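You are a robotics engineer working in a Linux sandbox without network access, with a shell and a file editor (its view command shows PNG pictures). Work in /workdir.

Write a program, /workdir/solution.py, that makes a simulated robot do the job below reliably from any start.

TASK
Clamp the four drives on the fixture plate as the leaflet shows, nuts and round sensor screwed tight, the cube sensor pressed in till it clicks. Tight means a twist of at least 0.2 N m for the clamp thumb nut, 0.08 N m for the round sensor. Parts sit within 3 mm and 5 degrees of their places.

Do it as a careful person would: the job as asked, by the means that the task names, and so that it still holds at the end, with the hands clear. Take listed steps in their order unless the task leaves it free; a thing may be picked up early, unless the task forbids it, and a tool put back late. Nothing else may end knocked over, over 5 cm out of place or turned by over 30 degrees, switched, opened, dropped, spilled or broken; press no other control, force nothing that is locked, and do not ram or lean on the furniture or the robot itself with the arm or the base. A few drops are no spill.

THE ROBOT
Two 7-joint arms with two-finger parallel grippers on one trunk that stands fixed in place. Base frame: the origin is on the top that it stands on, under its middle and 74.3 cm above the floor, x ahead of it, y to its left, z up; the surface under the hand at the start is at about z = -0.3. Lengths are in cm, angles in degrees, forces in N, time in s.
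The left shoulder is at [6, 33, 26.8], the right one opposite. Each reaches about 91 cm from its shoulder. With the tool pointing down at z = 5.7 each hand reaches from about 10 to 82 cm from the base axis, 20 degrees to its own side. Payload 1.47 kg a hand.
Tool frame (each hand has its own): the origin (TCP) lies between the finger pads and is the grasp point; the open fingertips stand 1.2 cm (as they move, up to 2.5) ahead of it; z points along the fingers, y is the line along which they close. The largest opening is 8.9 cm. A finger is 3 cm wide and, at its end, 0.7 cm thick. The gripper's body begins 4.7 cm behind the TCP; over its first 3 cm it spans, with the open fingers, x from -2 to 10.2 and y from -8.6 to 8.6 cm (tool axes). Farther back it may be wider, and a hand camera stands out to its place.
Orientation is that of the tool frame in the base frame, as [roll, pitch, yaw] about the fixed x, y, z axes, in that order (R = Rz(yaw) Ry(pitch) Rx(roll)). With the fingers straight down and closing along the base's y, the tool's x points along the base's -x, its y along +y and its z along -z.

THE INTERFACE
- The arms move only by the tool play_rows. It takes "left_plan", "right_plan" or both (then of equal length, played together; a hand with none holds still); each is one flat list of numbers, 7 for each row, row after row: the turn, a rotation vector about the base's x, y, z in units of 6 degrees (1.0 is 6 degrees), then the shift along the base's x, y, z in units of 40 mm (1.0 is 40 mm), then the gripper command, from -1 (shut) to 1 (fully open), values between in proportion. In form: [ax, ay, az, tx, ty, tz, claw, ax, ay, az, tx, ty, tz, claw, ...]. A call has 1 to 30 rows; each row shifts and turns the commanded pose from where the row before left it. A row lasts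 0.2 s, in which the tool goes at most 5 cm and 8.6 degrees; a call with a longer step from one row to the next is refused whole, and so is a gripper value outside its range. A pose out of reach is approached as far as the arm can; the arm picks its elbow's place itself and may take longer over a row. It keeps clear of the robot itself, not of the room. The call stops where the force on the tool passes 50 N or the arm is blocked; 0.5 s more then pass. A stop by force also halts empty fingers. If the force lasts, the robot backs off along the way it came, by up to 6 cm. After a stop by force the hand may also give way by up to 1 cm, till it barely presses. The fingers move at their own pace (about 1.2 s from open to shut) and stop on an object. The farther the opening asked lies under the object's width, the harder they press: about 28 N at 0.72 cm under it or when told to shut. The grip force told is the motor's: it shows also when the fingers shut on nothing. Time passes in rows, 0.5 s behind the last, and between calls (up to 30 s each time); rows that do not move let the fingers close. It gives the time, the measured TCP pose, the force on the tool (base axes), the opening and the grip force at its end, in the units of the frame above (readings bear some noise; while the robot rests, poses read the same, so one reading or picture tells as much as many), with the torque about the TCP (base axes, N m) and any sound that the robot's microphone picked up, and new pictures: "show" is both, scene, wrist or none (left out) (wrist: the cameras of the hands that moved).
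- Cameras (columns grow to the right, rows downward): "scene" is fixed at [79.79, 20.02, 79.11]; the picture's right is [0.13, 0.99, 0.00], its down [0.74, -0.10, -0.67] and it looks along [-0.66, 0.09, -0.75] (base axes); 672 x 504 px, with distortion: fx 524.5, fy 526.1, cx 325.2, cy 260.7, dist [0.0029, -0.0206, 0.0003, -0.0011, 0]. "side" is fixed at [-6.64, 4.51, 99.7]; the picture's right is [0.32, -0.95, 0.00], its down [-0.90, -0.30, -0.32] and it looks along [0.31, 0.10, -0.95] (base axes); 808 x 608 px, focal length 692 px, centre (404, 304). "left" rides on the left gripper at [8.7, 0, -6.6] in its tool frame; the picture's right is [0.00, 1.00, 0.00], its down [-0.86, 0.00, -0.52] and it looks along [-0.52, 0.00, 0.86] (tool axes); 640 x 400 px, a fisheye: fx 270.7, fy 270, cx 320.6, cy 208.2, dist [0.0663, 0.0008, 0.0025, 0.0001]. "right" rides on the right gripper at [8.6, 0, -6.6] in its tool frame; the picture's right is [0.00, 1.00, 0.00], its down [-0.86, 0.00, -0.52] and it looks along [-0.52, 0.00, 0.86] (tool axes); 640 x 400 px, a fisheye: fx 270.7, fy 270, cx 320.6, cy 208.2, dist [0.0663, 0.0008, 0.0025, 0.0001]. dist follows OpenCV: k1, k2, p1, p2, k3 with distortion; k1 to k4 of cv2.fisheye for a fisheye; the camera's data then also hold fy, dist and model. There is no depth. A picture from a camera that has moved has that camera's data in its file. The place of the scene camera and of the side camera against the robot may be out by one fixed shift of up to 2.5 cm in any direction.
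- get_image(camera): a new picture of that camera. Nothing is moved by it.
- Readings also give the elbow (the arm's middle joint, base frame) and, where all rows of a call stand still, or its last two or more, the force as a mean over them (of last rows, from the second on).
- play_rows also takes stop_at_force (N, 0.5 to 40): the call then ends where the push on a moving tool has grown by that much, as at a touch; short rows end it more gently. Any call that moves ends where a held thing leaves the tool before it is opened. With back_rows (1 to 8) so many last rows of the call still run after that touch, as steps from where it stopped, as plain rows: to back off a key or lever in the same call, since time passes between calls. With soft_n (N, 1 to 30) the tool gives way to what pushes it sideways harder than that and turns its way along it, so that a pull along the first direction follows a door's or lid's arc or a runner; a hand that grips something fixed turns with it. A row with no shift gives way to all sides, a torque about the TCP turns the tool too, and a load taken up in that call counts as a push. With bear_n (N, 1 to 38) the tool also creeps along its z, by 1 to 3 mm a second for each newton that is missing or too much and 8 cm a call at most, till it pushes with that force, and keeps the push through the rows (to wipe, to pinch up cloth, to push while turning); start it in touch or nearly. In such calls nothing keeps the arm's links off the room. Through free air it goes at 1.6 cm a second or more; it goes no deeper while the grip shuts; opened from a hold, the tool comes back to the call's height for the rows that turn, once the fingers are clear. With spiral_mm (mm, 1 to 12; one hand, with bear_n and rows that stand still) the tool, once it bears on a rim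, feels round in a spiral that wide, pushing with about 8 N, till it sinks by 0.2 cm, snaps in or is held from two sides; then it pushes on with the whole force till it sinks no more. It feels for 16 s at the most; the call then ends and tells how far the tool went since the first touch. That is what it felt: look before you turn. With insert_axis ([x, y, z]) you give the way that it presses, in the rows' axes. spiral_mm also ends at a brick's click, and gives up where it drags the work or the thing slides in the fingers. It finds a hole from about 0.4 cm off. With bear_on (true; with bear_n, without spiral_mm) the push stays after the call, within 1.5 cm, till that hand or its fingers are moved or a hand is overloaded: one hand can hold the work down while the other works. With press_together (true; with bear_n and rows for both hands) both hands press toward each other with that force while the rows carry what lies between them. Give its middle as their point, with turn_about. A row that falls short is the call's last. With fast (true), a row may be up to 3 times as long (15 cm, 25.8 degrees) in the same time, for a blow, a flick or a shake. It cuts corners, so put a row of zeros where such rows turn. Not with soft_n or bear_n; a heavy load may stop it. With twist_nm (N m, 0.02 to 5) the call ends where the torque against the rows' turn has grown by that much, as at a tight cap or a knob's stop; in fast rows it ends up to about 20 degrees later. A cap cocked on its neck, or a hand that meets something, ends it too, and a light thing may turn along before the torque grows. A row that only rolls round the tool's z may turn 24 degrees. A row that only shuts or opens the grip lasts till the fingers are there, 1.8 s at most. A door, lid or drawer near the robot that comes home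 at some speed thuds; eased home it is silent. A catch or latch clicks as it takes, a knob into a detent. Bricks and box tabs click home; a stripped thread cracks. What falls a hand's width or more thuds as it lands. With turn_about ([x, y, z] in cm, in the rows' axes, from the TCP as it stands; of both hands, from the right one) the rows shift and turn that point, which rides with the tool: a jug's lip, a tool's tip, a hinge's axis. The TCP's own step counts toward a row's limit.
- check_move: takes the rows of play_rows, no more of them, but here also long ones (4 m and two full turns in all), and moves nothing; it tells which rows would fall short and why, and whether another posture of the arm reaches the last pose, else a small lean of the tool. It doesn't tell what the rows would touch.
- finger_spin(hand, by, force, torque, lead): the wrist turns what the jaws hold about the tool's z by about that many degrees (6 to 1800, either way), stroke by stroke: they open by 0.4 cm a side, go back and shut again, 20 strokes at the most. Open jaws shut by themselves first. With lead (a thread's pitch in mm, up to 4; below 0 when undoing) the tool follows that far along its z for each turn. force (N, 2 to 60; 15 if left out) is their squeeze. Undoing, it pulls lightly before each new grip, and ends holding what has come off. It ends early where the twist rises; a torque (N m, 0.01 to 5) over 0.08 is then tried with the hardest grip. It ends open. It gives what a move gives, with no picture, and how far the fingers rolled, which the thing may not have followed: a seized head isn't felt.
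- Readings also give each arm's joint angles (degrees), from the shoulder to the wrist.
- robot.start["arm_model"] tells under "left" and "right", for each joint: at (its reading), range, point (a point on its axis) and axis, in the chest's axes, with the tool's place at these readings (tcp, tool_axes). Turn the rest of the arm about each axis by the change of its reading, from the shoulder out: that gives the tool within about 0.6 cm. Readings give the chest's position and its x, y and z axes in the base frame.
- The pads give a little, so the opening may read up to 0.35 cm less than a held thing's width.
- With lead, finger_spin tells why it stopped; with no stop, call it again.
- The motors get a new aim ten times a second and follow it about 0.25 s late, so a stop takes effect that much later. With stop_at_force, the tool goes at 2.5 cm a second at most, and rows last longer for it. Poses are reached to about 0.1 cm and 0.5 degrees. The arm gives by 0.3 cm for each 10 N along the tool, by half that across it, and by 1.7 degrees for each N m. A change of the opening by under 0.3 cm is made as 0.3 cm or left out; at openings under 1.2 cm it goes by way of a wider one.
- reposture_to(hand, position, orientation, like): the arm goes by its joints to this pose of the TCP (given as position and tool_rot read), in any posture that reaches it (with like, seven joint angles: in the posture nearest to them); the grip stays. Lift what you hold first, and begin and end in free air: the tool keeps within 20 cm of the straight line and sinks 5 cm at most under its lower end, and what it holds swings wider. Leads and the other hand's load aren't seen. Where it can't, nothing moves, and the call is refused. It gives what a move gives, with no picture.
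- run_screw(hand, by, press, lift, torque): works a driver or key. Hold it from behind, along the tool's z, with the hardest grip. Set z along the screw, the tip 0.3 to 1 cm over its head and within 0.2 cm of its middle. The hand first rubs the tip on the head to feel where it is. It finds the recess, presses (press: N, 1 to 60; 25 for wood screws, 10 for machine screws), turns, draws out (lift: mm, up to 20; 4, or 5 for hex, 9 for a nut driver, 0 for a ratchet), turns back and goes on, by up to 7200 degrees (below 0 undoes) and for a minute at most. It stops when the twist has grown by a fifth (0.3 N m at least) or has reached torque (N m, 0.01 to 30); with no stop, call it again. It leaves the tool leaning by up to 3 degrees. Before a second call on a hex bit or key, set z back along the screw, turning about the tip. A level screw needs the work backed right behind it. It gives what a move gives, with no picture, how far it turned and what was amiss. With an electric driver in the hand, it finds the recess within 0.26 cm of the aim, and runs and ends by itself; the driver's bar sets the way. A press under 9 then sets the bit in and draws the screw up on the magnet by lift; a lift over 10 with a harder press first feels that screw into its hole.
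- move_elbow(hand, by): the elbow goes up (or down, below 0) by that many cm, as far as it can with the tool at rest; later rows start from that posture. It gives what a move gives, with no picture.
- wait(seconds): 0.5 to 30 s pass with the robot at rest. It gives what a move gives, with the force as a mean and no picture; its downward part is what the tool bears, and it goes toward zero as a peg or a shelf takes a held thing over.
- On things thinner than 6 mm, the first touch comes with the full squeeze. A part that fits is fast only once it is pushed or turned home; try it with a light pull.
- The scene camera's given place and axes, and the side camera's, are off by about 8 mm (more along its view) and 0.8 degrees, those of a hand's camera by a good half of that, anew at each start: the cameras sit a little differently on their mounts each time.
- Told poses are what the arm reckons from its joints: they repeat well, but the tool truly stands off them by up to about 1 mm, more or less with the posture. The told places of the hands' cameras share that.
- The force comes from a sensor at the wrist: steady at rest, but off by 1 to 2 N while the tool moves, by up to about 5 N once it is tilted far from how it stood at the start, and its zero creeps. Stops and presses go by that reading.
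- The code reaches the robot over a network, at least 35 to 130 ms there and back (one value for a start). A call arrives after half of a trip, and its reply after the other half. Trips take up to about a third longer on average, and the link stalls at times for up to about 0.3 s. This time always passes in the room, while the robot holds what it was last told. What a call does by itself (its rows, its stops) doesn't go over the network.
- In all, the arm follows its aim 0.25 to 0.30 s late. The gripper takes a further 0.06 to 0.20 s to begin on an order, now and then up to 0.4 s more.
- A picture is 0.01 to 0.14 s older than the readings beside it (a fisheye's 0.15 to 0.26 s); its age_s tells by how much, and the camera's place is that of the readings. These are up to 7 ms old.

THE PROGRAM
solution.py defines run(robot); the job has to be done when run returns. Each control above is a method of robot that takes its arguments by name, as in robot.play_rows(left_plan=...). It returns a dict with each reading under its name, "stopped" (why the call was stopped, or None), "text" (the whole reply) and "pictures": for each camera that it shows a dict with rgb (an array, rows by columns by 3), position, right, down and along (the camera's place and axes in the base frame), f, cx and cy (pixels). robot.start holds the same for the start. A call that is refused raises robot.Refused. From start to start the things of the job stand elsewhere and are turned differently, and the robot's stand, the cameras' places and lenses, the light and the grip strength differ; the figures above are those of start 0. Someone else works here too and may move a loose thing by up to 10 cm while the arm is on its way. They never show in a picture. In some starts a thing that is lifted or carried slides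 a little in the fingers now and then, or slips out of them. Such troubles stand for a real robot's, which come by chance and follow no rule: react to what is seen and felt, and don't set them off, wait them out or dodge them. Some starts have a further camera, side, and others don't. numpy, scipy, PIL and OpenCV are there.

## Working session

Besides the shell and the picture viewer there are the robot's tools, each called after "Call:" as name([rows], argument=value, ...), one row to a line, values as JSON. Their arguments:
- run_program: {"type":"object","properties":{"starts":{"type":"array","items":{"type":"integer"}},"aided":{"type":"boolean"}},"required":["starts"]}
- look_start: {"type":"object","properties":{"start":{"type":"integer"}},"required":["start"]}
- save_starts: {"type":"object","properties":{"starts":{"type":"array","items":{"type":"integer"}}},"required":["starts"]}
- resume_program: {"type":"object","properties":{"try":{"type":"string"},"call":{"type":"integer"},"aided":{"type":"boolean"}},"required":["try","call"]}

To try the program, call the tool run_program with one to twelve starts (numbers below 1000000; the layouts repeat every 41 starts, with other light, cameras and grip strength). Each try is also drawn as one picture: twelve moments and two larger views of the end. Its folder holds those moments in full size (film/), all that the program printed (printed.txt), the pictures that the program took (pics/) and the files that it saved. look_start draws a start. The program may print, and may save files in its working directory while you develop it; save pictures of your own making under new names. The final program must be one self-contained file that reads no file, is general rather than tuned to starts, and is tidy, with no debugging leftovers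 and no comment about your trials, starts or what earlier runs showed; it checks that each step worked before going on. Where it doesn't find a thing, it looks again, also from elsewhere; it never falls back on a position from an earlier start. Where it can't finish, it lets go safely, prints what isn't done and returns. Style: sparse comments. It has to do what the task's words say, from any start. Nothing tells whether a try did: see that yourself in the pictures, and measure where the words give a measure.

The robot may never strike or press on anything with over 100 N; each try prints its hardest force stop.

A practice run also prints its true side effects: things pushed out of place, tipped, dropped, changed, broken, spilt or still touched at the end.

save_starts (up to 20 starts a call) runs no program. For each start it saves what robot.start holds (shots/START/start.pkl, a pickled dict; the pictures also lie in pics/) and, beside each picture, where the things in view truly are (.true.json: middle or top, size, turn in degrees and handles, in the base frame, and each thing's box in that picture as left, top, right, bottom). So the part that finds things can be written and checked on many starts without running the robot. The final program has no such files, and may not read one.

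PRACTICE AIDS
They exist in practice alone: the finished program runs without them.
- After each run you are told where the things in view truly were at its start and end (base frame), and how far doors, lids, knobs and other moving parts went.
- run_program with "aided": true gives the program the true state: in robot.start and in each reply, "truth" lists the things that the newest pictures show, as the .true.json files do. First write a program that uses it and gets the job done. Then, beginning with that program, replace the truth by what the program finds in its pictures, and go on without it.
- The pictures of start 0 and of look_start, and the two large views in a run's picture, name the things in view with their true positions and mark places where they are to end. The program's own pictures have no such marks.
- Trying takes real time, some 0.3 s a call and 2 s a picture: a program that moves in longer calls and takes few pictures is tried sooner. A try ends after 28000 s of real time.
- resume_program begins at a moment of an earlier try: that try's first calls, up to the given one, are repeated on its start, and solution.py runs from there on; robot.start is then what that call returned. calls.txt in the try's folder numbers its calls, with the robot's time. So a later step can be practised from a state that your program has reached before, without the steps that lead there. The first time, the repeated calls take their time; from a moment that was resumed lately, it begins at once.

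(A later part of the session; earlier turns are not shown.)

View /workdir/runs/043_start156/film.png

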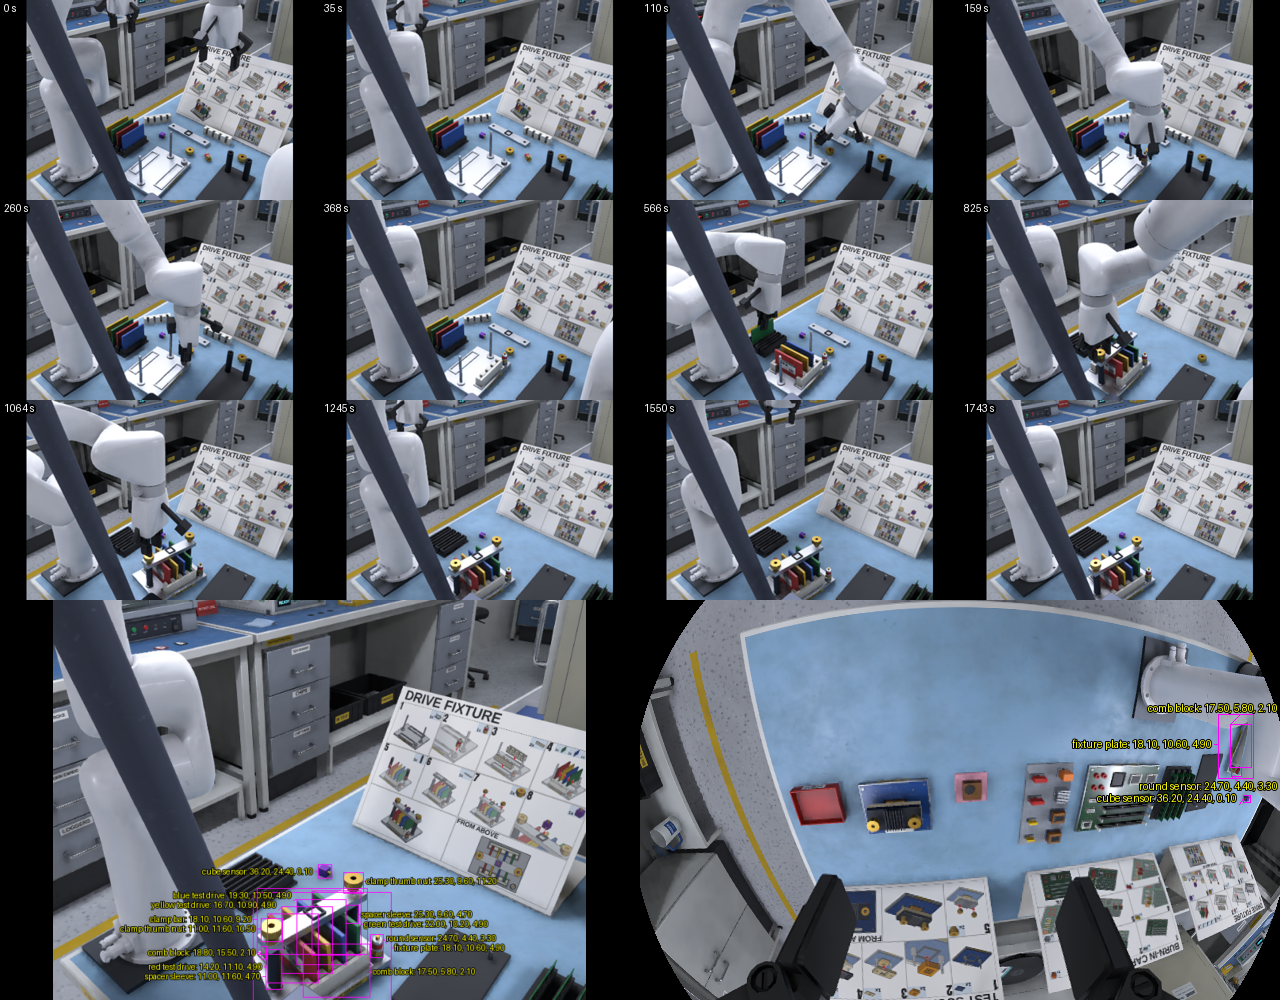

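View /workdir/runs/043_start145/film.png

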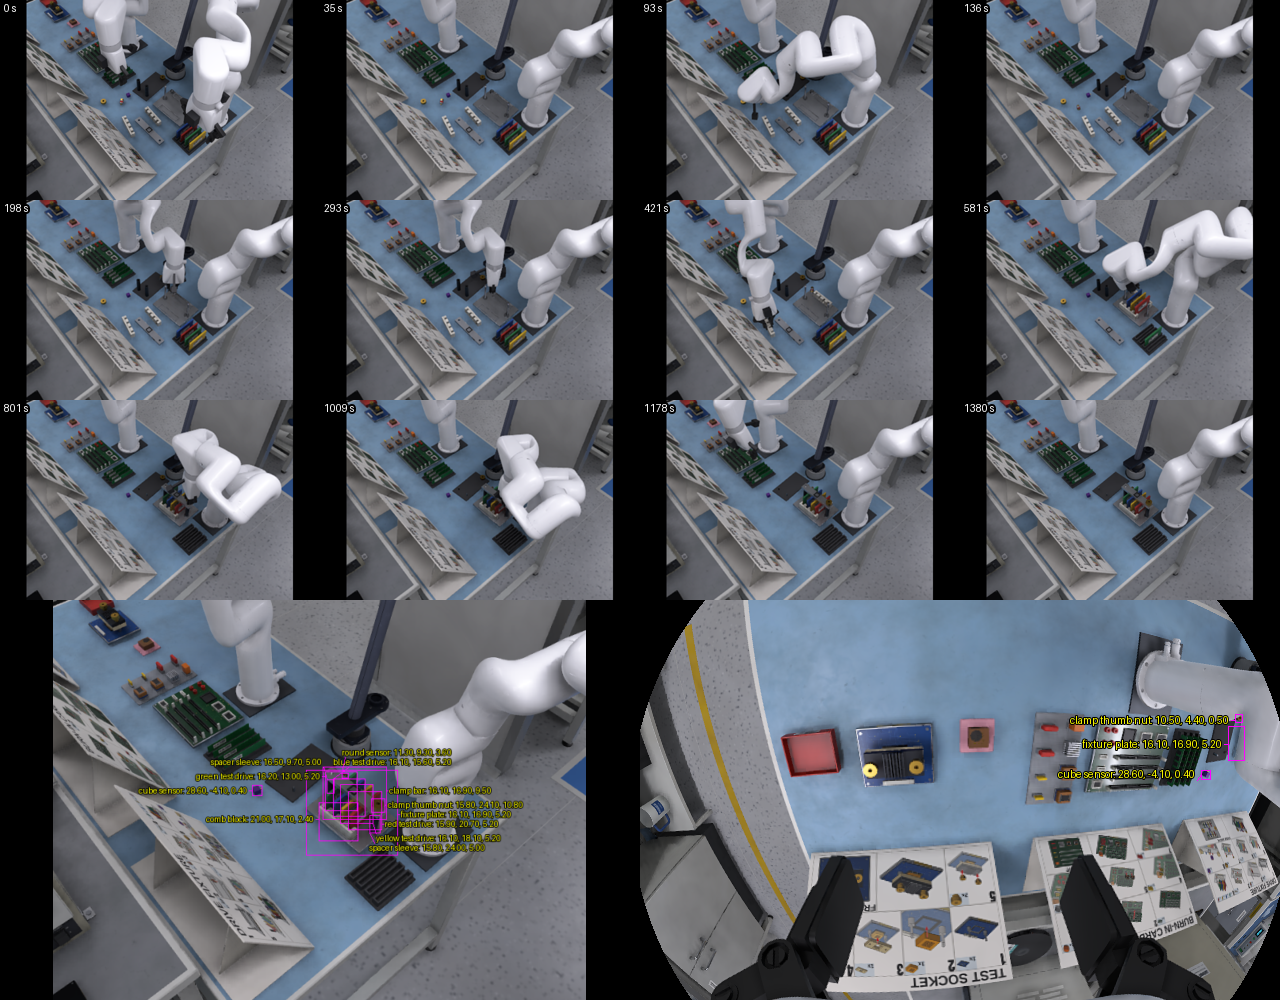

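```bash
cd /workdir && cat src/n_job.py
```

```text
from m_looking import *  #dev


# ---------------------------------------------------------------- doing the job

# Where a seat may be from where it is seen: along the pads, across them, and turned (as a shift of the part's ends).
SEAT_ERRORS = np.stack(np.mgrid[-15:16, -15:16, -4:5], -1) / 30
# Torque, lead in mm, most turns.
THREADS = {"round": (0.12, 0.6, 7), "nut": (0.3, 1.1, 11)}
MOST_PUSH, MOST_WEIGHT = 44.0, 3.5


def likeliest_seat(touches, lever):
    """The seat error that best explains where, and how high up on a rim or its chamfer, a part has touched."""
    errors = np.abs(SEAT_ERRORS[..., None, :] - touches[:, :3])
    away = np.maximum(errors[..., 0], errors[..., 1] + errors[..., 2])
    heights = np.clip(touches[:, 3] - np.median(touches[:, 3]), -0.3, 0.3)
    odds = (1 + norm(SEAT_ERRORS / (0.26, 0.26, 1.1 * lever)) ** 2) ** -3
    odds *= np.prod(1 - 0.85 * np.exp(-(away / 0.09) ** 4), -1)
    odds *= sum(np.exp(-200 * len(touches) * np.var(heights - np.minimum(away, chamfer), -1))
                for chamfer in (0, 0.15, 0.3))
    return SEAT_ERRORS.reshape(-1, 3)[ndimage.gaussian_filter(odds, 1.5, mode="constant").argmax()]


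def has_entered(heights, entry):
    """Whether the last touch lies below a seat's rim, either as that was seen or as earlier touches have felt it."""
    if not entry:
        return heights[-1] < 0.6
    return heights[-1] < max(min(entry - 0.06, 1.1), sorted(heights)[-2:][0] - 0.7 * entry)


def clicked(hand):
    return "snap" in hand.heard or "click" in hand.heard


class Job:
    def __init__(self, robot):
        self.world, readings = World(), dict(robot.start)
        self.hands = left, right = [Hand(robot, name, readings, self.world) for name in HANDS]
        left.other, right.other = right, left
        self.plate = Part("plate", "fixture plate")
        self.steps = leaflet_steps(self.plate)
        self.world.parts += [self.plate] + [step.part for step in self.steps]
        self.scout = Scout(self.world, self.hands, self.plate)
        self.towed, self.doubt = False, None

    def above(self, hand, T):
        return raised(T, self.world, hand.load, hand.held)

    def withdraw(self, hand):
        """Rises from the work; an empty hand first slackens its fingers."""
        high = self.above(hand, hand.aim)
        if gap(high, hand.aim)[0] > 0.1:
            if not hand.load and hand.asked < hand.opening - 0.2:
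                hand.grip(hand.opening + 0.7)
            hand.line(high, 8)

    def reach(self, hand, part, grasp):
        """Follows a part by sight till the fingers hold it."""
        def hover():
            return raised(part.pose @ grasp.tool, self.world, part, inv(grasp.tool))

        hand.grip(grasp.opening)
        hand.travel([hover(), part.pose @ grasp.tool])
        views = [hand.look()]
        if not self.scout.follow(part, views, 0.25):
            raise Trouble(f"the {part.name} is no longer where it was")
        out = part.pose[:3, :3] @ side_up(part.pose)
        near = pose(4 * out) @ part.pose @ grasp.tool
        if not hand.feel(near):
            raise Trouble(f"something is in the way of the {part.name}")
        views.append(hand.look())
        before, hand.tare = part.centre, hand.weight
        if not self.scout.follow(part, views[1:], 0.25) or norm(part.centre - before) > 0.3:
            raise Trouble(f"the {part.name} is no longer where it was")
        self.scout.follow(part, views, 0.08)
        T = part.pose @ grasp.tool
        if not hand.feel(T) and gap(hand.pose, T)[0] > 0.3:
            raise Trouble(f"the fingers do not get round the {part.name}")
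        miss = untwist(inv(hand.pose) @ T) * [1, 0, 1, 0, 1, 0]
        hand.grip(0)
        if abs(hand.opening - grasp.width) > grasp.tolerance:
            raise Trouble(f"the fingers did not close on the {part.name}")
        hand.load, hand.held, hand.load_width = part, twist(miss) @ inv(grasp.tool), hand.opening
        origin, part.pose, hand.sag = part.pose, None, -hand.pose[2, :3]
        return origin

    def lift(self, hand):
        """Raises the load, but lets it go again if it is held fast or takes something heavier along."""
        part, before = hand.load, max(hand.weight, hand.tare)
        rise = min((self.above(hand, hand.aim) - hand.aim)[2, 3], 2.5)
        if not hand.feel(shift(z=rise) @ hand.aim, 30) or hand.weight - before > MOST_WEIGHT:
            self.drop_gently(hand)
            raise Trouble(f"the {part.name} is stuck")
        self.withdraw(hand)

    def bring(self, hand, place, base, entry, sweep=0):
        """Carries the load to just over a place on a base part, or else in the room; gives the tool's pose for it."""
        part = hand.load

        def target():
            return (base.pose @ place if base else place) @ inv(hand.held)

        def carry():
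            hand.travel([self.above(hand, target()), target()] + swings(target(), 1.3 * sweep)[::6])
            return hand.look()

        views = [carry()]
        if base and not self.scout.follow(self.plate, views, 0.2):
            self.scout.locate(self.plate)
            views = [carry()]
        self.scout.sight_load(hand, views[0])
        if not hand.feel(shift(z=entry + 0.8) @ target()):
            raise Trouble(f"something is in the way of the {part.name}")
        views.append(hand.look())
        self.scout.sight_load(hand, views[1])
        if base and not self.scout.follow(base, views, 0.12 if base is self.plate else 0.05):
            raise Trouble(f"the {base.name} is no longer where it was")
        return target()

    def offer(self, hand, T, entry):
        """Lowers the load till it touches, and tries again a little aside while it only meets the rim."""
        part, threaded = hand.load, entry and hand.load.kind in THREADS
        seat = flat(*(T @ hand.held)[:3, 3], yaw_of(T))
        tool, lever = inv(seat) @ T, np.radians(part.shape.half[:2].max())
        guess, bias, touches, hand.heard = np.zeros(3), np.zeros(3), [], ""
        while len(touches) < (14 if entry else 2):
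            x, y, ends = guess + bias
            aimed = seat @ flat(x, y, 0, ends / lever) @ tool
            hand.feel(shift(z=max(hand.aim[2, 3] - T[2, 3], 0)) @ aimed, 8)
            hand.feel(shift(z=-0.5) @ aimed, 7 if len(touches) > 1 else 4, 2.5 if entry > 5 else 1.5)
            # Once past the rim, it is only rubbing on its guide.
            for force in (9, 12, 15):
                if not threaded and 0.3 < (hand.pose - T)[2, 3] < entry - 0.95:
                    hand.feel(shift(z=-0.2) @ aimed, force, 1.5)
            at = inv(seat) @ hand.pose @ inv(tool)
            touches.append([at[0, 3], at[1, 3], yaw_of(at) * lever, at[2, 3]])
            if threaded:
                hand.line(shift(z=-0.15) @ hand.aim)
            elif clicked(hand) or has_entered([touch[3] for touch in touches], entry):
                return
            # A thread that has taken holds the part down.
            held_down = not hand.feel(shift(z=0.6) @ hand.aim, 4 if threaded else 10, 1.5)
            if held_down and threaded and at[2, 3] < entry + 0.3:
                return
            bias -= np.clip(touches[-1][:3] - guess, -0.1, 0.1) * [0.5, 0.5, 0]
            guess = likeliest_seat(np.array(touches), lever)
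        raise Trouble(f"the {part.name} does not go into its seat")

    def leave(self, hand, part, opening, up=0.2, on_plate=False):
        """Opens, draws back, and tells whether the part is seen to stay in the pose expected."""
        hand.grip(opening)
        hand.feel(shift(z=4) @ hand.aim, 8)
        views = [hand.look()]
        self.withdraw(hand)
        if part.kind in SEEN_END_ON:
            views += hand.look_askance() or self.scout.circle(part.centre)
        if on_plate:
            self.scout.follow(self.plate, views, 0.15)
        return self.scout.follow(part, views, 0.1, up)

    def set_down(self, hand, grasp, place):
        part = hand.load
        entry = 2.0 if part.kind in HOLDER_FLOORS and side_up(place) is Z else 0.0
        self.offer(hand, self.bring(hand, place, None, entry), entry)
        hand.unload(self.world.settled(part, place))
        if not self.leave(hand, part, grasp.opening, 0.2 if part.kind in SEEN_END_ON else 0.0):
            raise Trouble(f"the {part.name} did not stay as it was set down")

    def tow(self, hand, grasp, goal):
        """Slides the plate over the bench by a stud."""
        slide = (goal - self.plate.pose)[:3, 3]
        self.reach(hand, self.plate, grasp)
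        self.towed = True
        try:
            hand.feel(pose(slide) @ hand.aim, 20, 1.5)
        finally:
            hand.load = None
            self.plate.lay(self.world.settled(self.plate, hand.aim @ hand.held))
            hand.grip(grasp.opening)
        self.withdraw(hand)
        stud = grasp.tool[:3, 3]
        self.scout.locate(self.plate, [self.plate.pose @ about(stud, turn(Z, angle)) for angle in range(-18, 19, 3)])

    def drag(self, part, hand, touch, goal):
        """Slides a part that the fingers cannot get round, with the shut fingertips on its top."""
        T = part.pose @ touch.tool
        hand.grip(0)
        hand.travel([raised(T, self.world), T, goal @ touch.tool])
        hand.shunned.append(T)
        if not hand.feel(shift(z=1) @ T) or hand.feel(shift(z=-0.5) @ T, 3, 1.0):
            raise Trouble(f"the fingertips do not meet the {part.name}")
        hand.line(shift(z=-0.2) @ hand.aim)
        hand.feel(goal @ inv(part.pose) @ hand.aim, 15, 1.5)
        self.withdraw(hand)
        self.scout.locate(part, [blend(part.pose, goal, share) for share in (0.5, 0.75, 1)])

    def screw(self, hand, part, sweep):
        """Turns a part till it is tight; the round sensor in single strokes, which keep the hand off the stud."""
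        torque, lead, turns = THREADS[part.kind]
        middle, rolled = hand.aim, 0.0
        while rolled < 360 * turns:
            stroke = 1080
            if part.kind == "round":
                stroke = 2 * sweep if rolled else sweep
                if rolled:
                    hand.line(pose(hand.aim[:3, 3], (middle @ turn(Z, -sweep))[:3, :3]))
            reply = hand.call("finger_spin", hand=hand.name, by=stroke, torque=torque, lead=lead)
            hand.aim, hand.asked = hand.pose, hand.opening
            if reply["stopped"]:
                return "torque asked" in reply["stopped"]
            rolled += max(float(reply.get("fingers rolled", stroke)), 30)
        return False

    def press(self, hand):
        """Pushes ever harder till a click is heard, steering out the side force so that the push stays straight."""
        start, zero = hand.aim, hand.rest()
        for push in np.r_[np.arange(5, MOST_PUSH, 3), [MOST_PUSH] * 3]:
            if clicked(hand) or hand.pose[2, 3] < start[2, 3] - 0.35:
                break
            if not hand.line(pose((hand.rest() - zero - push * Z) * [0.022, 0.022, 0.035]) @ hand.aim):
                break
        hand.line(pose(hand.pose[:3, 3], start[:3, :3]), 3)
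        return clicked(hand)

    def seat(self, hand, grasp, step, T):
        part = step.part
        self.offer(hand, T, step.entry)
        hand.unload(T @ hand.held)
        if part.kind in THREADS:
            step.fastened = self.screw(hand, part, step.sweep)
        elif part.kind == "cube":
            step.fastened = self.press(hand) or self.press_from_above(hand, grasp)
        stays = self.leave(hand, part, max(grasp.opening, hand.asked), on_plate=part.kind in FASTENED)
        if not (stays and step.sits()):
            raise Trouble(f"the {part.name} is not seen in its seat")
        if not step.fastened:
            raise Trouble(f"the {part.name} is not fast yet")

    def press_from_above(self, hand, grasp):
        """Presses with the fingertips on the cube's top, to either side of its pin."""
        hand.grip(grasp.opening)
        hand.feel(shift(z=2) @ hand.aim)
        hand.grip(0.9)
        return not hand.feel(shift(z=-2) @ hand.aim, 4, 1.0) and self.press(hand)

    def begin(self, move):
        """Puts the hand that makes a move first in the list."""
        self.hands.sort(key=lambda hand: hand is not move[0])
        return move

    def advance(self, step):
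        """Makes the next move that brings a part toward its seat."""
        part, seats = step.part, [step.base.pose @ seat for seat in step.seats]
        started = part.kind in FASTENED and step.sits(step.entry + 0.3)
        step.sweep = seat_sweep(self.hands, part, [part.pose] if started else seats)
        if part.kind == "round" and (step.sweep or 0) < 20 and not (started or self.towed):
            move = plan_tow(self.hands, self.plate, part, step.seats)
            if move:
                return self.tow(*self.begin(move))
        if step.sweep is None:
            raise Trouble(f"no hand can get at the seat of the {part.name}")
        move = plan(self.hands, part, [part.pose] if started else seats, step.sweep, not started)
        if not move:
            move = None if started else plan_drag(self.hands, part)
            if not move:
                raise Trouble(f"no hand can get at the {part.name}")
            return self.drag(part, *self.begin(move))
        self.carry_out(step, move, next((own for own, T in zip(step.seats, seats) if T is move[2]), None), started)

    def take_off(self, step):
        self.scout.loosen(step.part)
        move = plan_aside(self.hands, step.part)
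        if not move:
            raise Trouble(f"no hand can get at the {step.part.name}")
        self.carry_out(step, move)

    def carry_out(self, step, move, seat=None, started=False):
        """Takes a part to a free spot or into a seat, or goes on fastening it there."""
        hand, grasp, goal = self.begin(move)
        part, at = step.part, step.part.pose
        step.hunches = [at]
        try:
            step.hunches = [self.reach(hand, part, grasp)]
            if started:
                return self.seat(hand, grasp, step, shift(z=(step.base.pose @ step.seats[0] - at)[2, 3]) @ hand.aim)
            self.lift(hand)
            at = goal
            if seat is None:
                return self.set_down(hand, grasp, goal)
            self.seat(hand, grasp, step, self.bring(hand, seat, step.base, step.entry, step.sweep))
        except Trouble:
            hand.shunned.append(at @ grasp.tool)
            self.put_back(hand, grasp, step.hunches[0])
            raise

    def put_back(self, hand, grasp, origin):
        """Frees a hand of its load: where that came from, on a free spot, or at last straight below."""
        if hand.load:
            spots = sorted(bench_goals(self.world, hand.load, side_up(origin)),
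                           key=lambda goal: goal[1] + gap(goal[0], origin)[1] / 30)
            places = (T for T, _ in spots if np.isfinite(crowding(self.world, T @ inv(hand.held), grasp, [])))
            for place in [origin, *itertools.islice(places, 4)]:
                if hand.load:
                    with contextlib.suppress(Trouble):
                        self.lift(hand)
                        self.set_down(hand, grasp, place)
        self.drop_gently(hand)

    def drop_gently(self, hand):
        if hand.load:
            hand.feel(hand.lowest())
            self.leave(hand, hand.unload(hand.pose @ hand.held), hand.opening + 0.7)

    def open_steps(self):
        return [step for step in self.steps if step.part not in self.scout.built]

    def uppermost(self, step):
        """The step itself, or the later one whose part has to come off before this one's can be handled."""
        poses = step.part.pose, step.base.pose @ step.seats[0]
        P = np.concatenate([apply(shift(z=z) @ T, step.part.shape.skin[::3]) for T in poses for z in range(1, 10)])
        for later in self.steps[:self.steps.index(step):-1]:
            if later.part.pose is not None and later.part.distance(P).min() < -0.2:
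                return self.uppermost(later)
        return step

    def work_at(self, step):
        if self.doubt or step.part.pose is None:
            sought = self.doubt = self.doubt or step
            seat = sought.base.pose @ sought.seats[0]
            self.scout.locate(sought.part, sought.hunches + [seat, shift(z=min(sought.entry, 1.0)) @ seat])
        elif step.fastened and step.sits():
            self.scout.build_in(step)
        else:
            self.doubt = self.uppermost(step)
            if self.doubt is step:
                self.advance(step)
            else:
                self.take_off(self.doubt)
        self.doubt = None

    def do(self, step):
        """Works at a step till it is done, or till an earlier one is seen to have come undone."""
        for hand in self.hands:
            hand.shunned = []
        while self.open_steps()[:1] == [step]:
            step.rounds += 1
            if step.rounds > 40:
                raise Trouble(f"the {step.part.name} does not get to its seat")
            try:
                self.work_at(step)
            except Trouble as trouble:
                print(f"Trying again: {trouble}.")
                step.troubles += 1
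                with contextlib.suppress(NoWay):
                    self.withdraw(self.hands[0])
                if step.troubles == 5:
                    self.doubt.part.pose = self.doubt.part.last_seen = None
                if step.troubles > 9:
                    raise

    def clear_away(self):
        for hand in self.hands:
            for action in (self.drop_gently, self.withdraw, Hand.park):
                with contextlib.suppress(Trouble):
                    action(hand)


def run(robot):
    job = Job(robot)
    try:
        job.scout.survey()
        while job.open_steps():
            job.do(job.open_steps()[0])
    except Trouble as trouble:
        print(f"Stopping: {trouble}.")
    except Exception as error:
        print(f"Stopping on an error: {error!r}.")
        log(_tb.format_exc())  #dev
    job.clear_away()
    left = [step.part.name for step in job.open_steps()]
    print("Not done: " + ", ".join(left) + "." if left else "The fixture is built.")
```

```bash
cd /workdir && cat src/g_motion.py
```

```text
from f_world import *  #dev


# ---------------------------------------------------------------- moving the arms

PARKED = np.array([-80.0, 12, 0, 70, 0, 105, 0])
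TUCKED = np.array([-40.0, 0, 100, 0, 100])
TRANSIT_FLOOR = 8.0


class Trouble(Exception):
    """A step did not go as planned."""


class NoWay(Trouble):
    """An arm cannot get to a pose."""


class Refusal(NoWay):
    """The robot does not take a call."""


class Hand:
    """One arm with its gripper and camera."""

    def __init__(self, robot, name, readings, world):
        self.robot, self.name, self.readings, self.world = robot, name, readings, world
        self.arm = Arm(robot.start["arm_model"][name], np.array(robot.start["chest position"]))
        self.other = None
        self.aim, self.asked = self.pose, FULL_OPENING
        self.mount, self.gains = np.eye(4), np.ones(3)
        self.load = self.held = self.load_width = self.sag = self.tare = None
        self.heard, self.shunned = "", []

    def read(self, key):
        return np.array(self.readings[f"{self.name}_{key}"], float)

    @property
    def pose(self):
        return pose(self.read("position"), Rotation.from_euler("xyz", self.read("tool_rot"), degrees=True).as_matrix())

    @property
    def joints(self):
        return self.read("joint angles")

    @property
    def opening(self):
        return float(self.read("gripper_width"))

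    @property
    def weight(self):
        return -self.read("wrist_force")[2]

    def call(self, control, **arguments):
        try:
            reply = getattr(self.robot, control)(**arguments)
        except self.robot.Refused as refusal:
            raise Refusal(f"{control} was refused ({refusal})") from refusal
        self.readings.update(reply)
        self.heard += "".join(line for line in reply["text"].splitlines() if line.startswith("heard"))
        return reply

    def check_load(self):
        if self.load and self.opening < self.load_width - 0.3:
            part, self.load = self.load, None
            part.last_seen = apply(self.pose @ self.held, part.shape.centre)
            raise Trouble(f"the {part.name} slipped out of the fingers")

    def unload(self, T):
        """Notes that the load now rests in a pose."""
        part, self.load = self.load, None
        part.lay(T)
        return part

    def row(self, T, count=1):
        degrees = Rotation.from_matrix(T[:3, :3] @ self.aim[:3, :3].T).as_rotvec(degrees=True)
        claw = np.clip(2 * self.asked / FULL_OPENING - 1, -1, 1)
        return np.r_[degrees / 6 / count, (T - self.aim)[:3, 3] / 4 / count, claw].tolist()

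    def can_reach(self, T):
        return "fall short" not in self.call("check_move", **{f"{self.name}_plan": self.row(T)})["text"]

    def play(self, T, count, **options):
        """Moves the commanded pose to T in so many rows; tells whether the move ran to its end."""
        start, way, row = self.aim, (T - self.aim)[:3, 3], self.row(T, count)
        for first in range(0, count, 30):
            reply = self.call("play_rows", **{f"{self.name}_plan": row * min(30, count - first)}, **options)
            if "out of reach" in reply["text"] and not reply["stopped"] and differ(self.pose, T, 0.25, 3):
                self.aim = self.pose
                raise NoWay(f"the {self.name} arm does not reach {T[:3, 3].round()}")
            if reply["stopped"]:
                share = np.clip((self.pose - start)[:3, 3] @ way / (way @ way + 1e-9), -0.2, 1)
                reached = pose(start[:3, 3] + share * way, blend(start, T, share)[:3, :3])
                self.aim = reached if gap(reached, self.pose)[0] < 0.3 else self.pose
                break
        else:
            self.aim = T
        self.check_load()
        if not self.load and "left the tool" in (reply["stopped"] or ""):
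            return self.play(T, count, **options)
        return self.aim is T

    def line(self, T, speed=15.0, **options):
        distance, angle = gap(self.aim, T)
        return self.play(T, int(max(angle / 8, distance / (0.2 * speed))) + 1, **options)

    def feel(self, T, force=5.0, speed=2.5):
        """Goes straight toward a pose and stops at a touch; tells whether it got there."""
        return self.line(T, speed, stop_at_force=force)

    def grip(self, opening):
        self.asked = min(opening, FULL_OPENING)
        self.play(self.aim, 1)

    def rest(self):
        self.call("wait", seconds=0.5)
        self.check_load()
        return self.read("wrist_force")

    def look(self):
        self.rest()
        return View(self.call("get_image", camera=self.name)["pictures"][self.name], self)

    def look_askance(self):
        """A view after a roll of the wrist, where there is room for that."""
        for roll in (-65, 65) if self.joints[6] > 0 else (65, -65):
            q = self.joints + roll * np.eye(7)[6]
            if self.arm.slack(q).min() > 2 and self.clearance(q[None], True)[0] > 1.2 and self.go_to(q):
                return [self.look()]
        return []

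    def clearance(self, Q, in_transit=False):
        """The least room round the arm in each posture; in transit the hand and its load count in full."""
        C, r, link = self.arm.spheres(Q)
        if in_transit:
            extra = beads((0, -self.opening / 2, 0), (0, self.opening / 2, 0), 2.5, 2)
            if self.load is not None:
                shape = self.load.shape
                P = apply(self.held, shell(shape.centre - shape.half, shape.centre + shape.half, 3.0))
                extra = np.r_[extra, np.c_[P, np.full(len(P), 0.5)]]
            R, p = self.arm.frames(Q)
            C = np.concatenate([C, extra[:, :3] @ R[7].transpose(0, 2, 1) + p[7][:, None]], 1)
            r, link = np.r_[r, extra[:, 3]], np.r_[link, np.full(len(extra), 8)]

        def between(links, centres, radii):
            mine = np.isin(link, links)
            return (norm(C[:, mine, None] - centres[:, None]) - r[mine, None] - radii).min((1, 2))

        def own(links):
            return C[:, np.isin(link, links)], r[np.isin(link, links)]

        out = (link >= 2) & ((link < 7) | in_transit)
        P = C[:, out]
        floor = self.world.level + TRANSIT_FLOOR * in_transit
        room = np.min([self.world.distance(P), P[..., 2] - floor, self.world.robot_distance(P),
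                       *(norm(P - bump) - 12 for bump in self.world.bumps)], 0)
        if in_transit and self.load:
            # A load stays over the bench.
            room[:, -1] = np.minimum(room[:, -1], on_map(self.world.inland, P[:, -1]))
        far, far_radii, _ = self.other.arm.spheres(self.other.joints if in_transit else PARKED)
        return np.min([(room - r[out]).min(1), between(range(2, 9), far, far_radii) - 3.5,
                       between((4, 5), *own((0, 1))) - 0.2,
                       between((7, 8), *own((0, 1))) + 2.2, between((7, 8), *own((2, 3)))], 0)

    def strain(self, Q):
        """How poor each posture is; infinite where it cannot be used."""
        room, slack = self.clearance(Q), self.arm.slack(Q)
        cost = (2 * np.maximum(0, 4.5 - room) ** 2 + (np.maximum(0, 1 - slack / 25) ** 2).sum(1) * 8
                + (Q[:, 2] / 70) ** 2 + (Q[:, 4] / 90) ** 2 + 10 * np.maximum(0, 1 - np.abs(Q[:, 5]) / 25) ** 2
                + np.maximum(0, (55 - Q[:, 3]) / 8) ** 2 + 8 * (np.abs(Q[:, 4]) > 100))
        return np.where((room > 1.2) & (slack.min(1) > 3), cost, np.inf)

    def postures(self, poses):
        """Postures at the first pose from which straight moves lead through the others, and their strain."""
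        first = self.arm.solve(poses[0])
        if len(first):
            strain = self.strain(first)
            first = first[np.argsort(strain)[:min(30, np.isfinite(strain).sum())]]
        if not len(first):
            return first, np.zeros(0)
        Q, passed, reached = first, [first], np.ones(len(first), bool)
        for A, B in zip(poses, poses[1:]):
            distance, angle = gap(A, B)
            count = int(max(distance / 5, angle / 15)) + 1
            for i in range(count):
                Q, ok = self.arm.follow(Q, blend(A, B, (i + 1) / count))
                reached &= ok
                passed.append(Q)
        strain = np.where(reached, self.strain(np.concatenate(passed)).reshape(len(passed), -1).max(0), np.inf)
        strain += 5 * sum(norm((T - poses[0])[:2, 3]) < 1.5 and gap(T, poses[0])[1] < 14 for T in self.shunned)
        return first[np.isfinite(strain)], strain[np.isfinite(strain)]

    def lowest(self):
        """The pose straight below at which the arm runs out of room."""
        T, Q = self.aim, self.joints[None]
        while T[2, 3] > self.world.level:
            Q, reached = self.arm.follow(Q, shift(z=-1) @ T)
            if not reached[0] or self.clearance(Q)[0] < 0.5:
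                break
            T = shift(z=-1) @ T
        return T

    def route(self, goal):
        """Postures through which the joints can go straight to a goal, or None."""
        start = self.joints
        need = min(1.5, self.clearance(np.array([start, goal]), True).min() - 0.3)

        def free(a, b):
            return self.clearance(np.linspace(a, b, int(np.abs(a - b).max() / 3) + 3), True).min() > need

        if free(start, goal):
            return [goal]
        along, tuck, scatter = RANDOM.uniform(0, 1, (3, 1500, 1))
        vias = start + along * (goal - start)
        vias[:, 1:6] += np.maximum(1.5 * tuck - 0.5, 0) * (TUCKED - vias[:, 1:6])
        vias += RANDOM.normal(0, 1, vias.shape) * (3 + 50 * scatter ** 2)
        vias = vias[(self.arm.slack(vias).min(1) > 8) & (self.clearance(vias, True) > 3.5)]
        tips, weight = self.arm.frames(vias)[1][7], 5 if self.load else 1
        detours = sum(norm(vias - q) + weight * norm(tips - self.arm.forward(q)[:3, 3]) for q in (start, goal))
        vias = vias[np.argsort(detours)]
        trees = [[start]], [[goal]]
        for via in np.r_[vias[:40], vias[40::3]]:
            links = []
            for tree in trees:
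                nearest = tree[:1] + sorted(tree[1:], key=lambda path: norm(path[-1] - via) + 20 * len(path))[:2]
                link = [path + [via] for path in itertools.islice((p for p in nearest if free(p[-1], via)), 1)]
                tree += link
                links += link
            if len(links) == 2:
                return links[0][1:] + links[1][-2::-1]
        return None

    def reposture(self, q):
        """Goes to a posture, in legs short enough for the tool to keep near a straight line."""
        def in_halves():
            return np.abs(self.joints - q).max() > 8 and self.reposture((self.joints + q) / 2) and self.reposture(q)

        path = self.arm.frames(np.linspace(self.joints, q, 15))[1][7]
        bow = norm(path - np.linspace(path[0], path[-1], 15)).max()
        if bow > 16 or path[:, 2].min() < path[[0, -1], 2].min() - 3.5:
            return in_halves()
        start = self.joints
        try:
            if "force" in (self.swing(q)["stopped"] or ""):
                if self.pose[2, 3] > self.world.level + 25:
                    self.world.bumps.append(self.pose[:3, 3])
                self.swing(start)
                raise NoWay(f"the {self.name} arm met something on its way")
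        except Refusal:
            return in_halves()
        return gap(self.arm.forward(q), self.pose)[0] < 0.4 and np.abs(self.joints - q).max() < 15

    def swing(self, q):
        T = self.arm.forward(q)
        angles = Rotation.from_matrix(T[:3, :3]).as_euler("xyz", degrees=True)
        reply = self.call("reposture_to", hand=self.name, position=T[:3, 3].tolist(), orientation=angles.tolist(),
                          like=q.tolist())
        self.aim = T if gap(T, self.pose)[0] < 0.4 else self.pose
        self.check_load()
        return reply

    def go_to(self, goal):
        """Goes to a posture; where the arm settles in another on the way, it goes on from there."""
        for _ in range(3):
            route = self.route(goal)
            if not route or all(self.reposture(q) for q in route):
                return bool(route)
        return False

    def travel(self, poses):
        """Goes through free air to the first pose, in a posture that suits the straight moves through the others."""
        self.other.park()
        Q, strain = self.postures(poses)
        for _ in range(5):
            if not len(Q):
                break
            best = Q[np.argmin(strain + np.abs(Q - self.joints).max(1) / 60)]
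            if self.go_to(best) and all(map(self.can_reach, poses[1:2])):
                return
            unlike = np.abs(Q - best).max(1) > 15
            Q, strain = Q[unlike], strain[unlike]
        self.shunned += [poses[0]] * 4
        raise NoWay(f"the {self.name} arm finds no way to {poses[0][:3, 3].round()}")

    def park(self):
        """Swings the arm out to its own side, clear of the work."""
        goal = np.r_[PARKED[:6], np.clip(self.joints[6], -100, 100)]
        if np.abs(self.joints - goal).max() > 15 and not self.go_to(goal):
            raise NoWay(f"the {self.name} arm cannot leave the work")
```

```bash
cd /workdir && cat src/k_grasps.py
```

```text
from h_finding import *  #dev


# ---------------------------------------------------------------- choosing grasps

CARRY_HEIGHT = 14.0
SIGHT_LINE = np.linspace((8, 0, -6), (2.5, 0, -0.3), 9)
# How far the hand rolls to either side while it screws a part on, and with how little it can make do.
SWEEPS = {"round": (45, 30, 20, 10), "nut": (30,)}


class Grasp:
    """A pose of the tool in a part's frame, given by where the fingertips end."""

    def __init__(self, tip, approach, closing, width, spare, cost, tolerance=0.35):
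        self.tool = pose(tip - approach * tip_reach(width), np.c_[np.cross(closing, approach), closing, approach])
        self.width, self.opening, self.cost, self.tolerance = width, min(width + spare, FULL_OPENING), cost, tolerance


# For upright parts: ways round, width, lowest height of the pads, spare opening, shifts along the pads, leans.
ANY_WAY = tuple(range(0, 360, 30))
HOLDS = {
    "comb": ((0, 180), 2.0, 1.1, (1.2, 0.7), (0, -2.6, 2.6), (0, -15, 15, -30, 30)),
    "bar": ((0, 180), 3.0, 0.25, (1.2, 0.7), (0, -2.5, 2.5), (0, -12, 12, -25, 25)),
    "sleeve": (ANY_WAY, 1.8, 4.6, (1.2,), (0,), (0, -20, 20)),
    "nut": (ANY_WAY, 2.66, 0.5, (1.2, 0.7), (0,), (0,)),
    "round": (ANY_WAY, 1.6, 1.0, (1.2,), (0,), (0,)),
    "cube": ((0, 90, 180, 270), 1.6, 0.75, (1.2,), (0,), (0,)),
    **dict.fromkeys(DRIVES, ((90, 270), 0.7, 4.7, (0.65,), (0, -2, 2), (0, -15, 15, -30, 30))),
}


def upright_grasps(part):
    ways, width, floor, spares, offsets, leans = HOLDS[part.kind]
    for way, spare, offset, lean in itertools.product(ways, spares, offsets, np.radians(leans)):
        along, closing = turn(Z, way)[:3, :2].T
        yield Grasp(along * (offset + 0.7 * np.sin(lean)) + Z * (floor + 1.5 * abs(np.sin(lean))),
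                    along * np.sin(lean) - Z * np.cos(lean), closing, width, spare,
                    1.2 * abs(offset) + 8 * abs(lean) + 3 * (spares[0] - spare))


def extent(shape, direction):
    reach = shape.corners @ direction
    return reach.min(), reach.max()


def turning_grasps(part, up, new_up, overhang=0.0):
    """Slanted grasps with which a part can be set down on another side."""
    (floor, top), (new_floor, new_top) = extent(part.shape, up), extent(part.shape, new_up)
    closing = np.cross(new_up, up)
    sides = extent(part.shape, closing)
    for side, slant, cost in ((1, 34, 0), (1, 27, 1.5), (-1, 56, 0.5), (-1, 63, 2)):
        s, c = np.sin(np.radians(slant)), np.cos(np.radians(slant))
        tip = (closing * np.mean(sides) + up * max(floor + 0.25 + 1.5 * s, (floor + top) / 2 - c, top - 3.5)
               + new_up * max(new_floor + 0.2 - overhang + 1.5 * c, (new_floor + new_top) / 2 - 1.5 * s - c))
        yield Grasp(tip, -c * up - s * new_up, side * closing, np.ptp(sides), 1.2, cost)


def shifting_grasps(part, up):
    """Grasps that need only be good enough to carry a part, as it lies, to a better spot."""
    shape = part.shape
    first = X if abs(up[2]) > 0.5 else Z
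    floor, top = extent(shape, up)
    for way in ANY_WAY if shape.is_round and abs(up[2]) > 0.5 else (0, 90, 180, 270):
        along = apply(turn(up, way), first)
        closing = np.cross(up, along)
        sides, ends = extent(shape, closing), extent(shape, along)
        if np.ptp(sides) > 7.5:
            continue
        leans = np.radians((0, -20, 20, -40, 40))
        for depth, spare, offset, lean in itertools.product((2.2, 0.9), (0.9, 0.45), (0, -1, 1), leans):
            out = offset * np.clip(0.3 * np.ptp(ends), 1.0, 4.0)
            tip = (along * (np.mean(ends) + out + 0.7 * np.sin(lean)) + closing * np.mean(sides)
                   + up * (max(floor + 0.2, top - depth) + 1.5 * abs(np.sin(lean))))
            yield Grasp(tip, along * np.sin(lean) - up * np.cos(lean), closing, np.ptp(sides), spare,
                        2 * abs(offset) + 8 * abs(lean) + 2 * (depth < 1) + 3 * abs(closing[2]) + 5 * (0.9 - spare),
                        min(0.7, np.ptp(sides) / 2))


def raised(T, world, part=None, held=None):
    """The pose straight above at which the fingers, and what they hold, pass over everything."""
    lowest = T[2, 3] - 2.5 if part is None else apply(T @ held, part.shape.corners)[:, 2].min()
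    tops = [world.level + CARRY_HEIGHT] + [p.top + 1.4 for p in world.placed()]
    return shift(z=max(max(tops) - lowest, 0)) @ T


def crowding(world, T, grasp, without):
    """How tight the hand sits between other things; infinite where it does not fit."""
    cost = 0.0
    for P, least, ample, lowest in zip(hand_points((grasp.width, grasp.opening)), (0.12, 0.45), (0.6, 1.5), (0.0, 0.7)):
        P = apply(T, P)
        room = min(world.distance(P, without, 2.0).min(), world.robot_distance(P[::2]).min() - 0.2,
                   world.berth_distance(P).min())
        if room < least or P[:, 2].min() < world.level + lowest:
            return np.inf
        cost += 5 * max(0, 1 - room / ample) ** 2
    return cost + 2 * (world.part_distance(apply(T, SIGHT_LINE), without).min() < 0.6)


def swings(T, sweep):
    return [T @ turn(Z, a) for a in np.linspace(-sweep, sweep, 7)] if sweep else [T]


def tightness(hand, part, grasp, T, sweep):
    return max(crowding(hand.world, swing, grasp, [part]) for swing in swings(T, sweep))


def arm_strain(hand, part, grasp, T, sweep):
    poses = [raised(T, hand.world, part, inv(grasp.tool)), T] + swings(T, 1.3 * sweep)[::6]
    return hand.postures(poses)[1].min(initial=np.inf)


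def seat_sweep(hands, part, seats):
    """The widest of a part's sweeps for which there is room at a seat; None if no hand gets there."""
    for sweep, grasp, seat in itertools.product(SWEEPS.get(part.kind, [0]), upright_grasps(part), seats):
        T = seat @ grasp.tool
        if np.isfinite(tightness(hands[0], part, grasp, T, sweep)):
            if any(np.isfinite(arm_strain(hand, part, grasp, T, sweep)) for hand in hands):
                return sweep
    return None


def choose(hands, part, grasps, goals, sweep=0, sequel=None):
    """The best hand, grasp and goal for bringing a part to one of the goals (pose, cost), or None.

    Without `sequel`, which tells the cost of going on from a goal, the first that works is taken.
    """
    world, options, known = hands[0].world, [], {}
    goals = [(goal, extra + gap(part.pose, goal)[1] / 150) for goal, extra in goals]
    for grasp in grasps:
        cost = grasp.cost + crowding(world, part.pose @ grasp.tool, grasp, [part])
        if np.isfinite(cost):
            options += [(cost + extra + i + 2 * len(hand.shunned), hand, grasp, goal)
                        for goal, extra in goals for i, hand in enumerate(hands)]

    def once(measure, hand, grasp, T, roll):
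        key = (measure, hand, grasp.opening, roll, *T.round(2).ravel())
        if key not in known:
            known[key] = measure(hand, part, grasp, T, roll)
        return known[key]

    best, least, sequels = None, np.inf, {}
    for cost, hand, grasp, goal in sorted(options, key=lambda option: option[0]):
        later = sequels.get(id(goal), 0)
        for measure, user, where, roll in ((arm_strain, hand, part.pose, 0), (tightness, hands[0], goal, sweep),
                                           (arm_strain, hand, goal, sweep)):
            if cost + later < least - 1:
                cost += once(measure, user, grasp, where @ grasp.tool, roll)
        if cost + later < least - 1:
            if not sequel:
                return hand, grasp, goal
            if id(goal) not in sequels:
                sequels[id(goal)] = sequel(goal)
            if cost + sequels[id(goal)] < least:
                best, least = (hand, grasp, goal), cost + sequels[id(goal)]
    return best


def next_sides(shape, up):
    """The sides to turn up next, on the shortest way to upright."""
    def can_turn(a, b):
        return abs(a @ b) < 0.5 and np.ptp(extent(shape, np.cross(a, b))) < 7.5

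    return [Z] if can_turn(up, Z) else [side for side in SIDES if can_turn(up, side) and can_turn(side, Z)]


def bench_goals(world, part, up, height=0.0):
    """Poses on free spots of the bench with the given side up, and their costs."""
    P = on_grid(world.level + 0.3)[::3, ::3].reshape(-1, 3)
    room = np.min([on_map(world.bare, P) - 1, world.part_distance(P, [part], 8.0), world.robot_distance(P) - 5,
                   P[:, 0] - 10], 0)
    cost = 0.7 * (8 - room) + norm(P - part.last_seen) / 15
    spots, goals = [], []
    for i in np.argsort(np.where(room > 2.5, cost, np.inf))[:np.sum(room > 2.5)]:
        if len(spots) < 8 and all(norm(P[i] - P[j]) > 5 for j in spots):
            spots.append(i)
    for i, yaw in itertools.product(spots, ANY_WAY):
        T = flat(*P[i, :2], world.level + height, yaw) @ resting(part.shape, up)
        body = apply(T, part.shape.skin[::5])
        if min(world.distance(body, [part]).min(), on_map(world.bare, body).min()) > 1.2:
            goals.append((T, cost[i]))
    return goals


def plan(hands, part, seats, sweep, look_ahead=True):
    """The next move toward a seat: into it, onto another side, or else to a spot with more room."""
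    world, up = hands[0].world, side_up(part.pose)

    def sequel(goal):
        if any(goal is seat for seat in seats):
            return 0
        with part.imagined(goal):
            move = plan(hands, part, seats, sweep, False)
        return 3 * crowding(world, goal @ move[1].tool, move[1], [part]) if move else np.inf

    def moves():
        if up is Z:
            yield upright_grasps(part), [(seat, 0) for seat in seats], sweep
        else:
            # To get round the middle of an upturned nut, the fingertips have to stand out past its rim.
            overhang = 0.5 * (part.kind == "nut" and up[2] < 0)
            for side in next_sides(part.shape, up):
                yield turning_grasps(part, up, side, overhang), bench_goals(world, part, side, 0.7 * overhang), 0
        if look_ahead:
            elsewhere = [goal for goal in bench_goals(world, part, up) if differ(goal[0], part.pose, 3, 20)]
            yield shifting_grasps(part, up), elsewhere, 0

    return next(filter(None, (choose(hands, part, *move, look_ahead and sequel) for move in moves())), None)


def plan_aside(hands, part):
    """A move that lays a part out of the way, if it can be in the slot that it came from."""
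    up = side_up(part.pose)
    goals = bench_goals(hands[0].world, part, up) + ([(part.slot, -10)] if up is Z and part.slot is not None else [])
    return choose(hands, part, upright_grasps(part) if up is Z else shifting_grasps(part, up), goals)


def plan_drag(hands, part):
    """A touch on a part's top, and a short slide from there toward more room."""
    world, back = hands[0].world, inv(part.pose)
    P = apply(part.pose, part.shape.skin)
    top = P[np.argmax(P[:, 2] - 0.5 * norm((P - part.centre)[:, :2]))]

    def room(slide):
        Q = P + slide
        return np.min([world.distance(Q, [part]), world.robot_distance(Q) - 2, on_map(world.bare, Q)], 0)

    goals, touches = [], []
    for way, length in itertools.product(yaw_of(part.pose) + np.arange(0, 360, 15), (2.5, 4.5)):
        rooms = [room(slide) for slide in np.linspace(0, length, 5)[:, None] * turn(Z, way)[:3, 0]]
        if np.min(rooms) > min(rooms[0].min() - 0.2, 0) and rooms[-1].mean() > rooms[0].mean():
            goals.append((pose(length * turn(Z, way)[:3, 0]) @ part.pose, -5 * (rooms[-1].mean() + rooms[-1].min())))
    for way, lean in itertools.product(ANY_WAY, (0, -20, 20, -40, 40)):
        along, closing, approach = (turn(Z, way) @ DOWN @ turn(Y, lean))[:3, :3].T
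        tip = top + 1.4 * np.sign(round(along[2], 3)) * along
        touches.append(Grasp(apply(back, tip), back[:3, :3] @ approach, back[:3, :3] @ closing, 0, 0, abs(lean) / 5))
    return choose(hands, part, touches, goals)


def plan_tow(hands, plate, part, seats):
    """A short slide of the plate, by a stud, that gives the hand more room at a part's seats on it."""
    world, here, stud = hands[0].world, plate.pose, np.array([STUD_X, 0, 6.0])

    def sweep_at(T):
        with plate.imagined(T):
            return seat_sweep(hands, part, [T @ seat for seat in seats[:3]]) or 0

    def room_at(T):
        P = apply(T, plate.shape.skin[::3])
        return min(world.distance(P, [plate]).min(), world.robot_distance(P).min(), on_map(world.bare, P).min(), 0.4)

    goals, sweep_now, room_now = [], sweep_at(here), room_at(here)
    for way, length in itertools.product(ANY_WAY, (1.5, 2.5, 3.8)):
        slide = length * turn(Z, way)[:3, 0]
        # Towed from aside its middle, the plate may swing round the stud.
        ends = [here @ pose(slide) @ about(stud, turn(Z, rate * slide[1])) for rate in (0, 4.7)]
        sweep = min(map(room_at, ends)) > room_now - 0.2 and min(map(sweep_at, ends))
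        if sweep > sweep_now:
            goals.append((ends[0], length + abs(slide[1]) / 2 - sweep / 2))
    grasps = [Grasp(stud, -Z, turn(Z, way)[:3, 1], 0.8, 1.6, 0) for way in ANY_WAY]
    return choose(hands, plate, grasps, goals, 0, lambda goal: 0)
```

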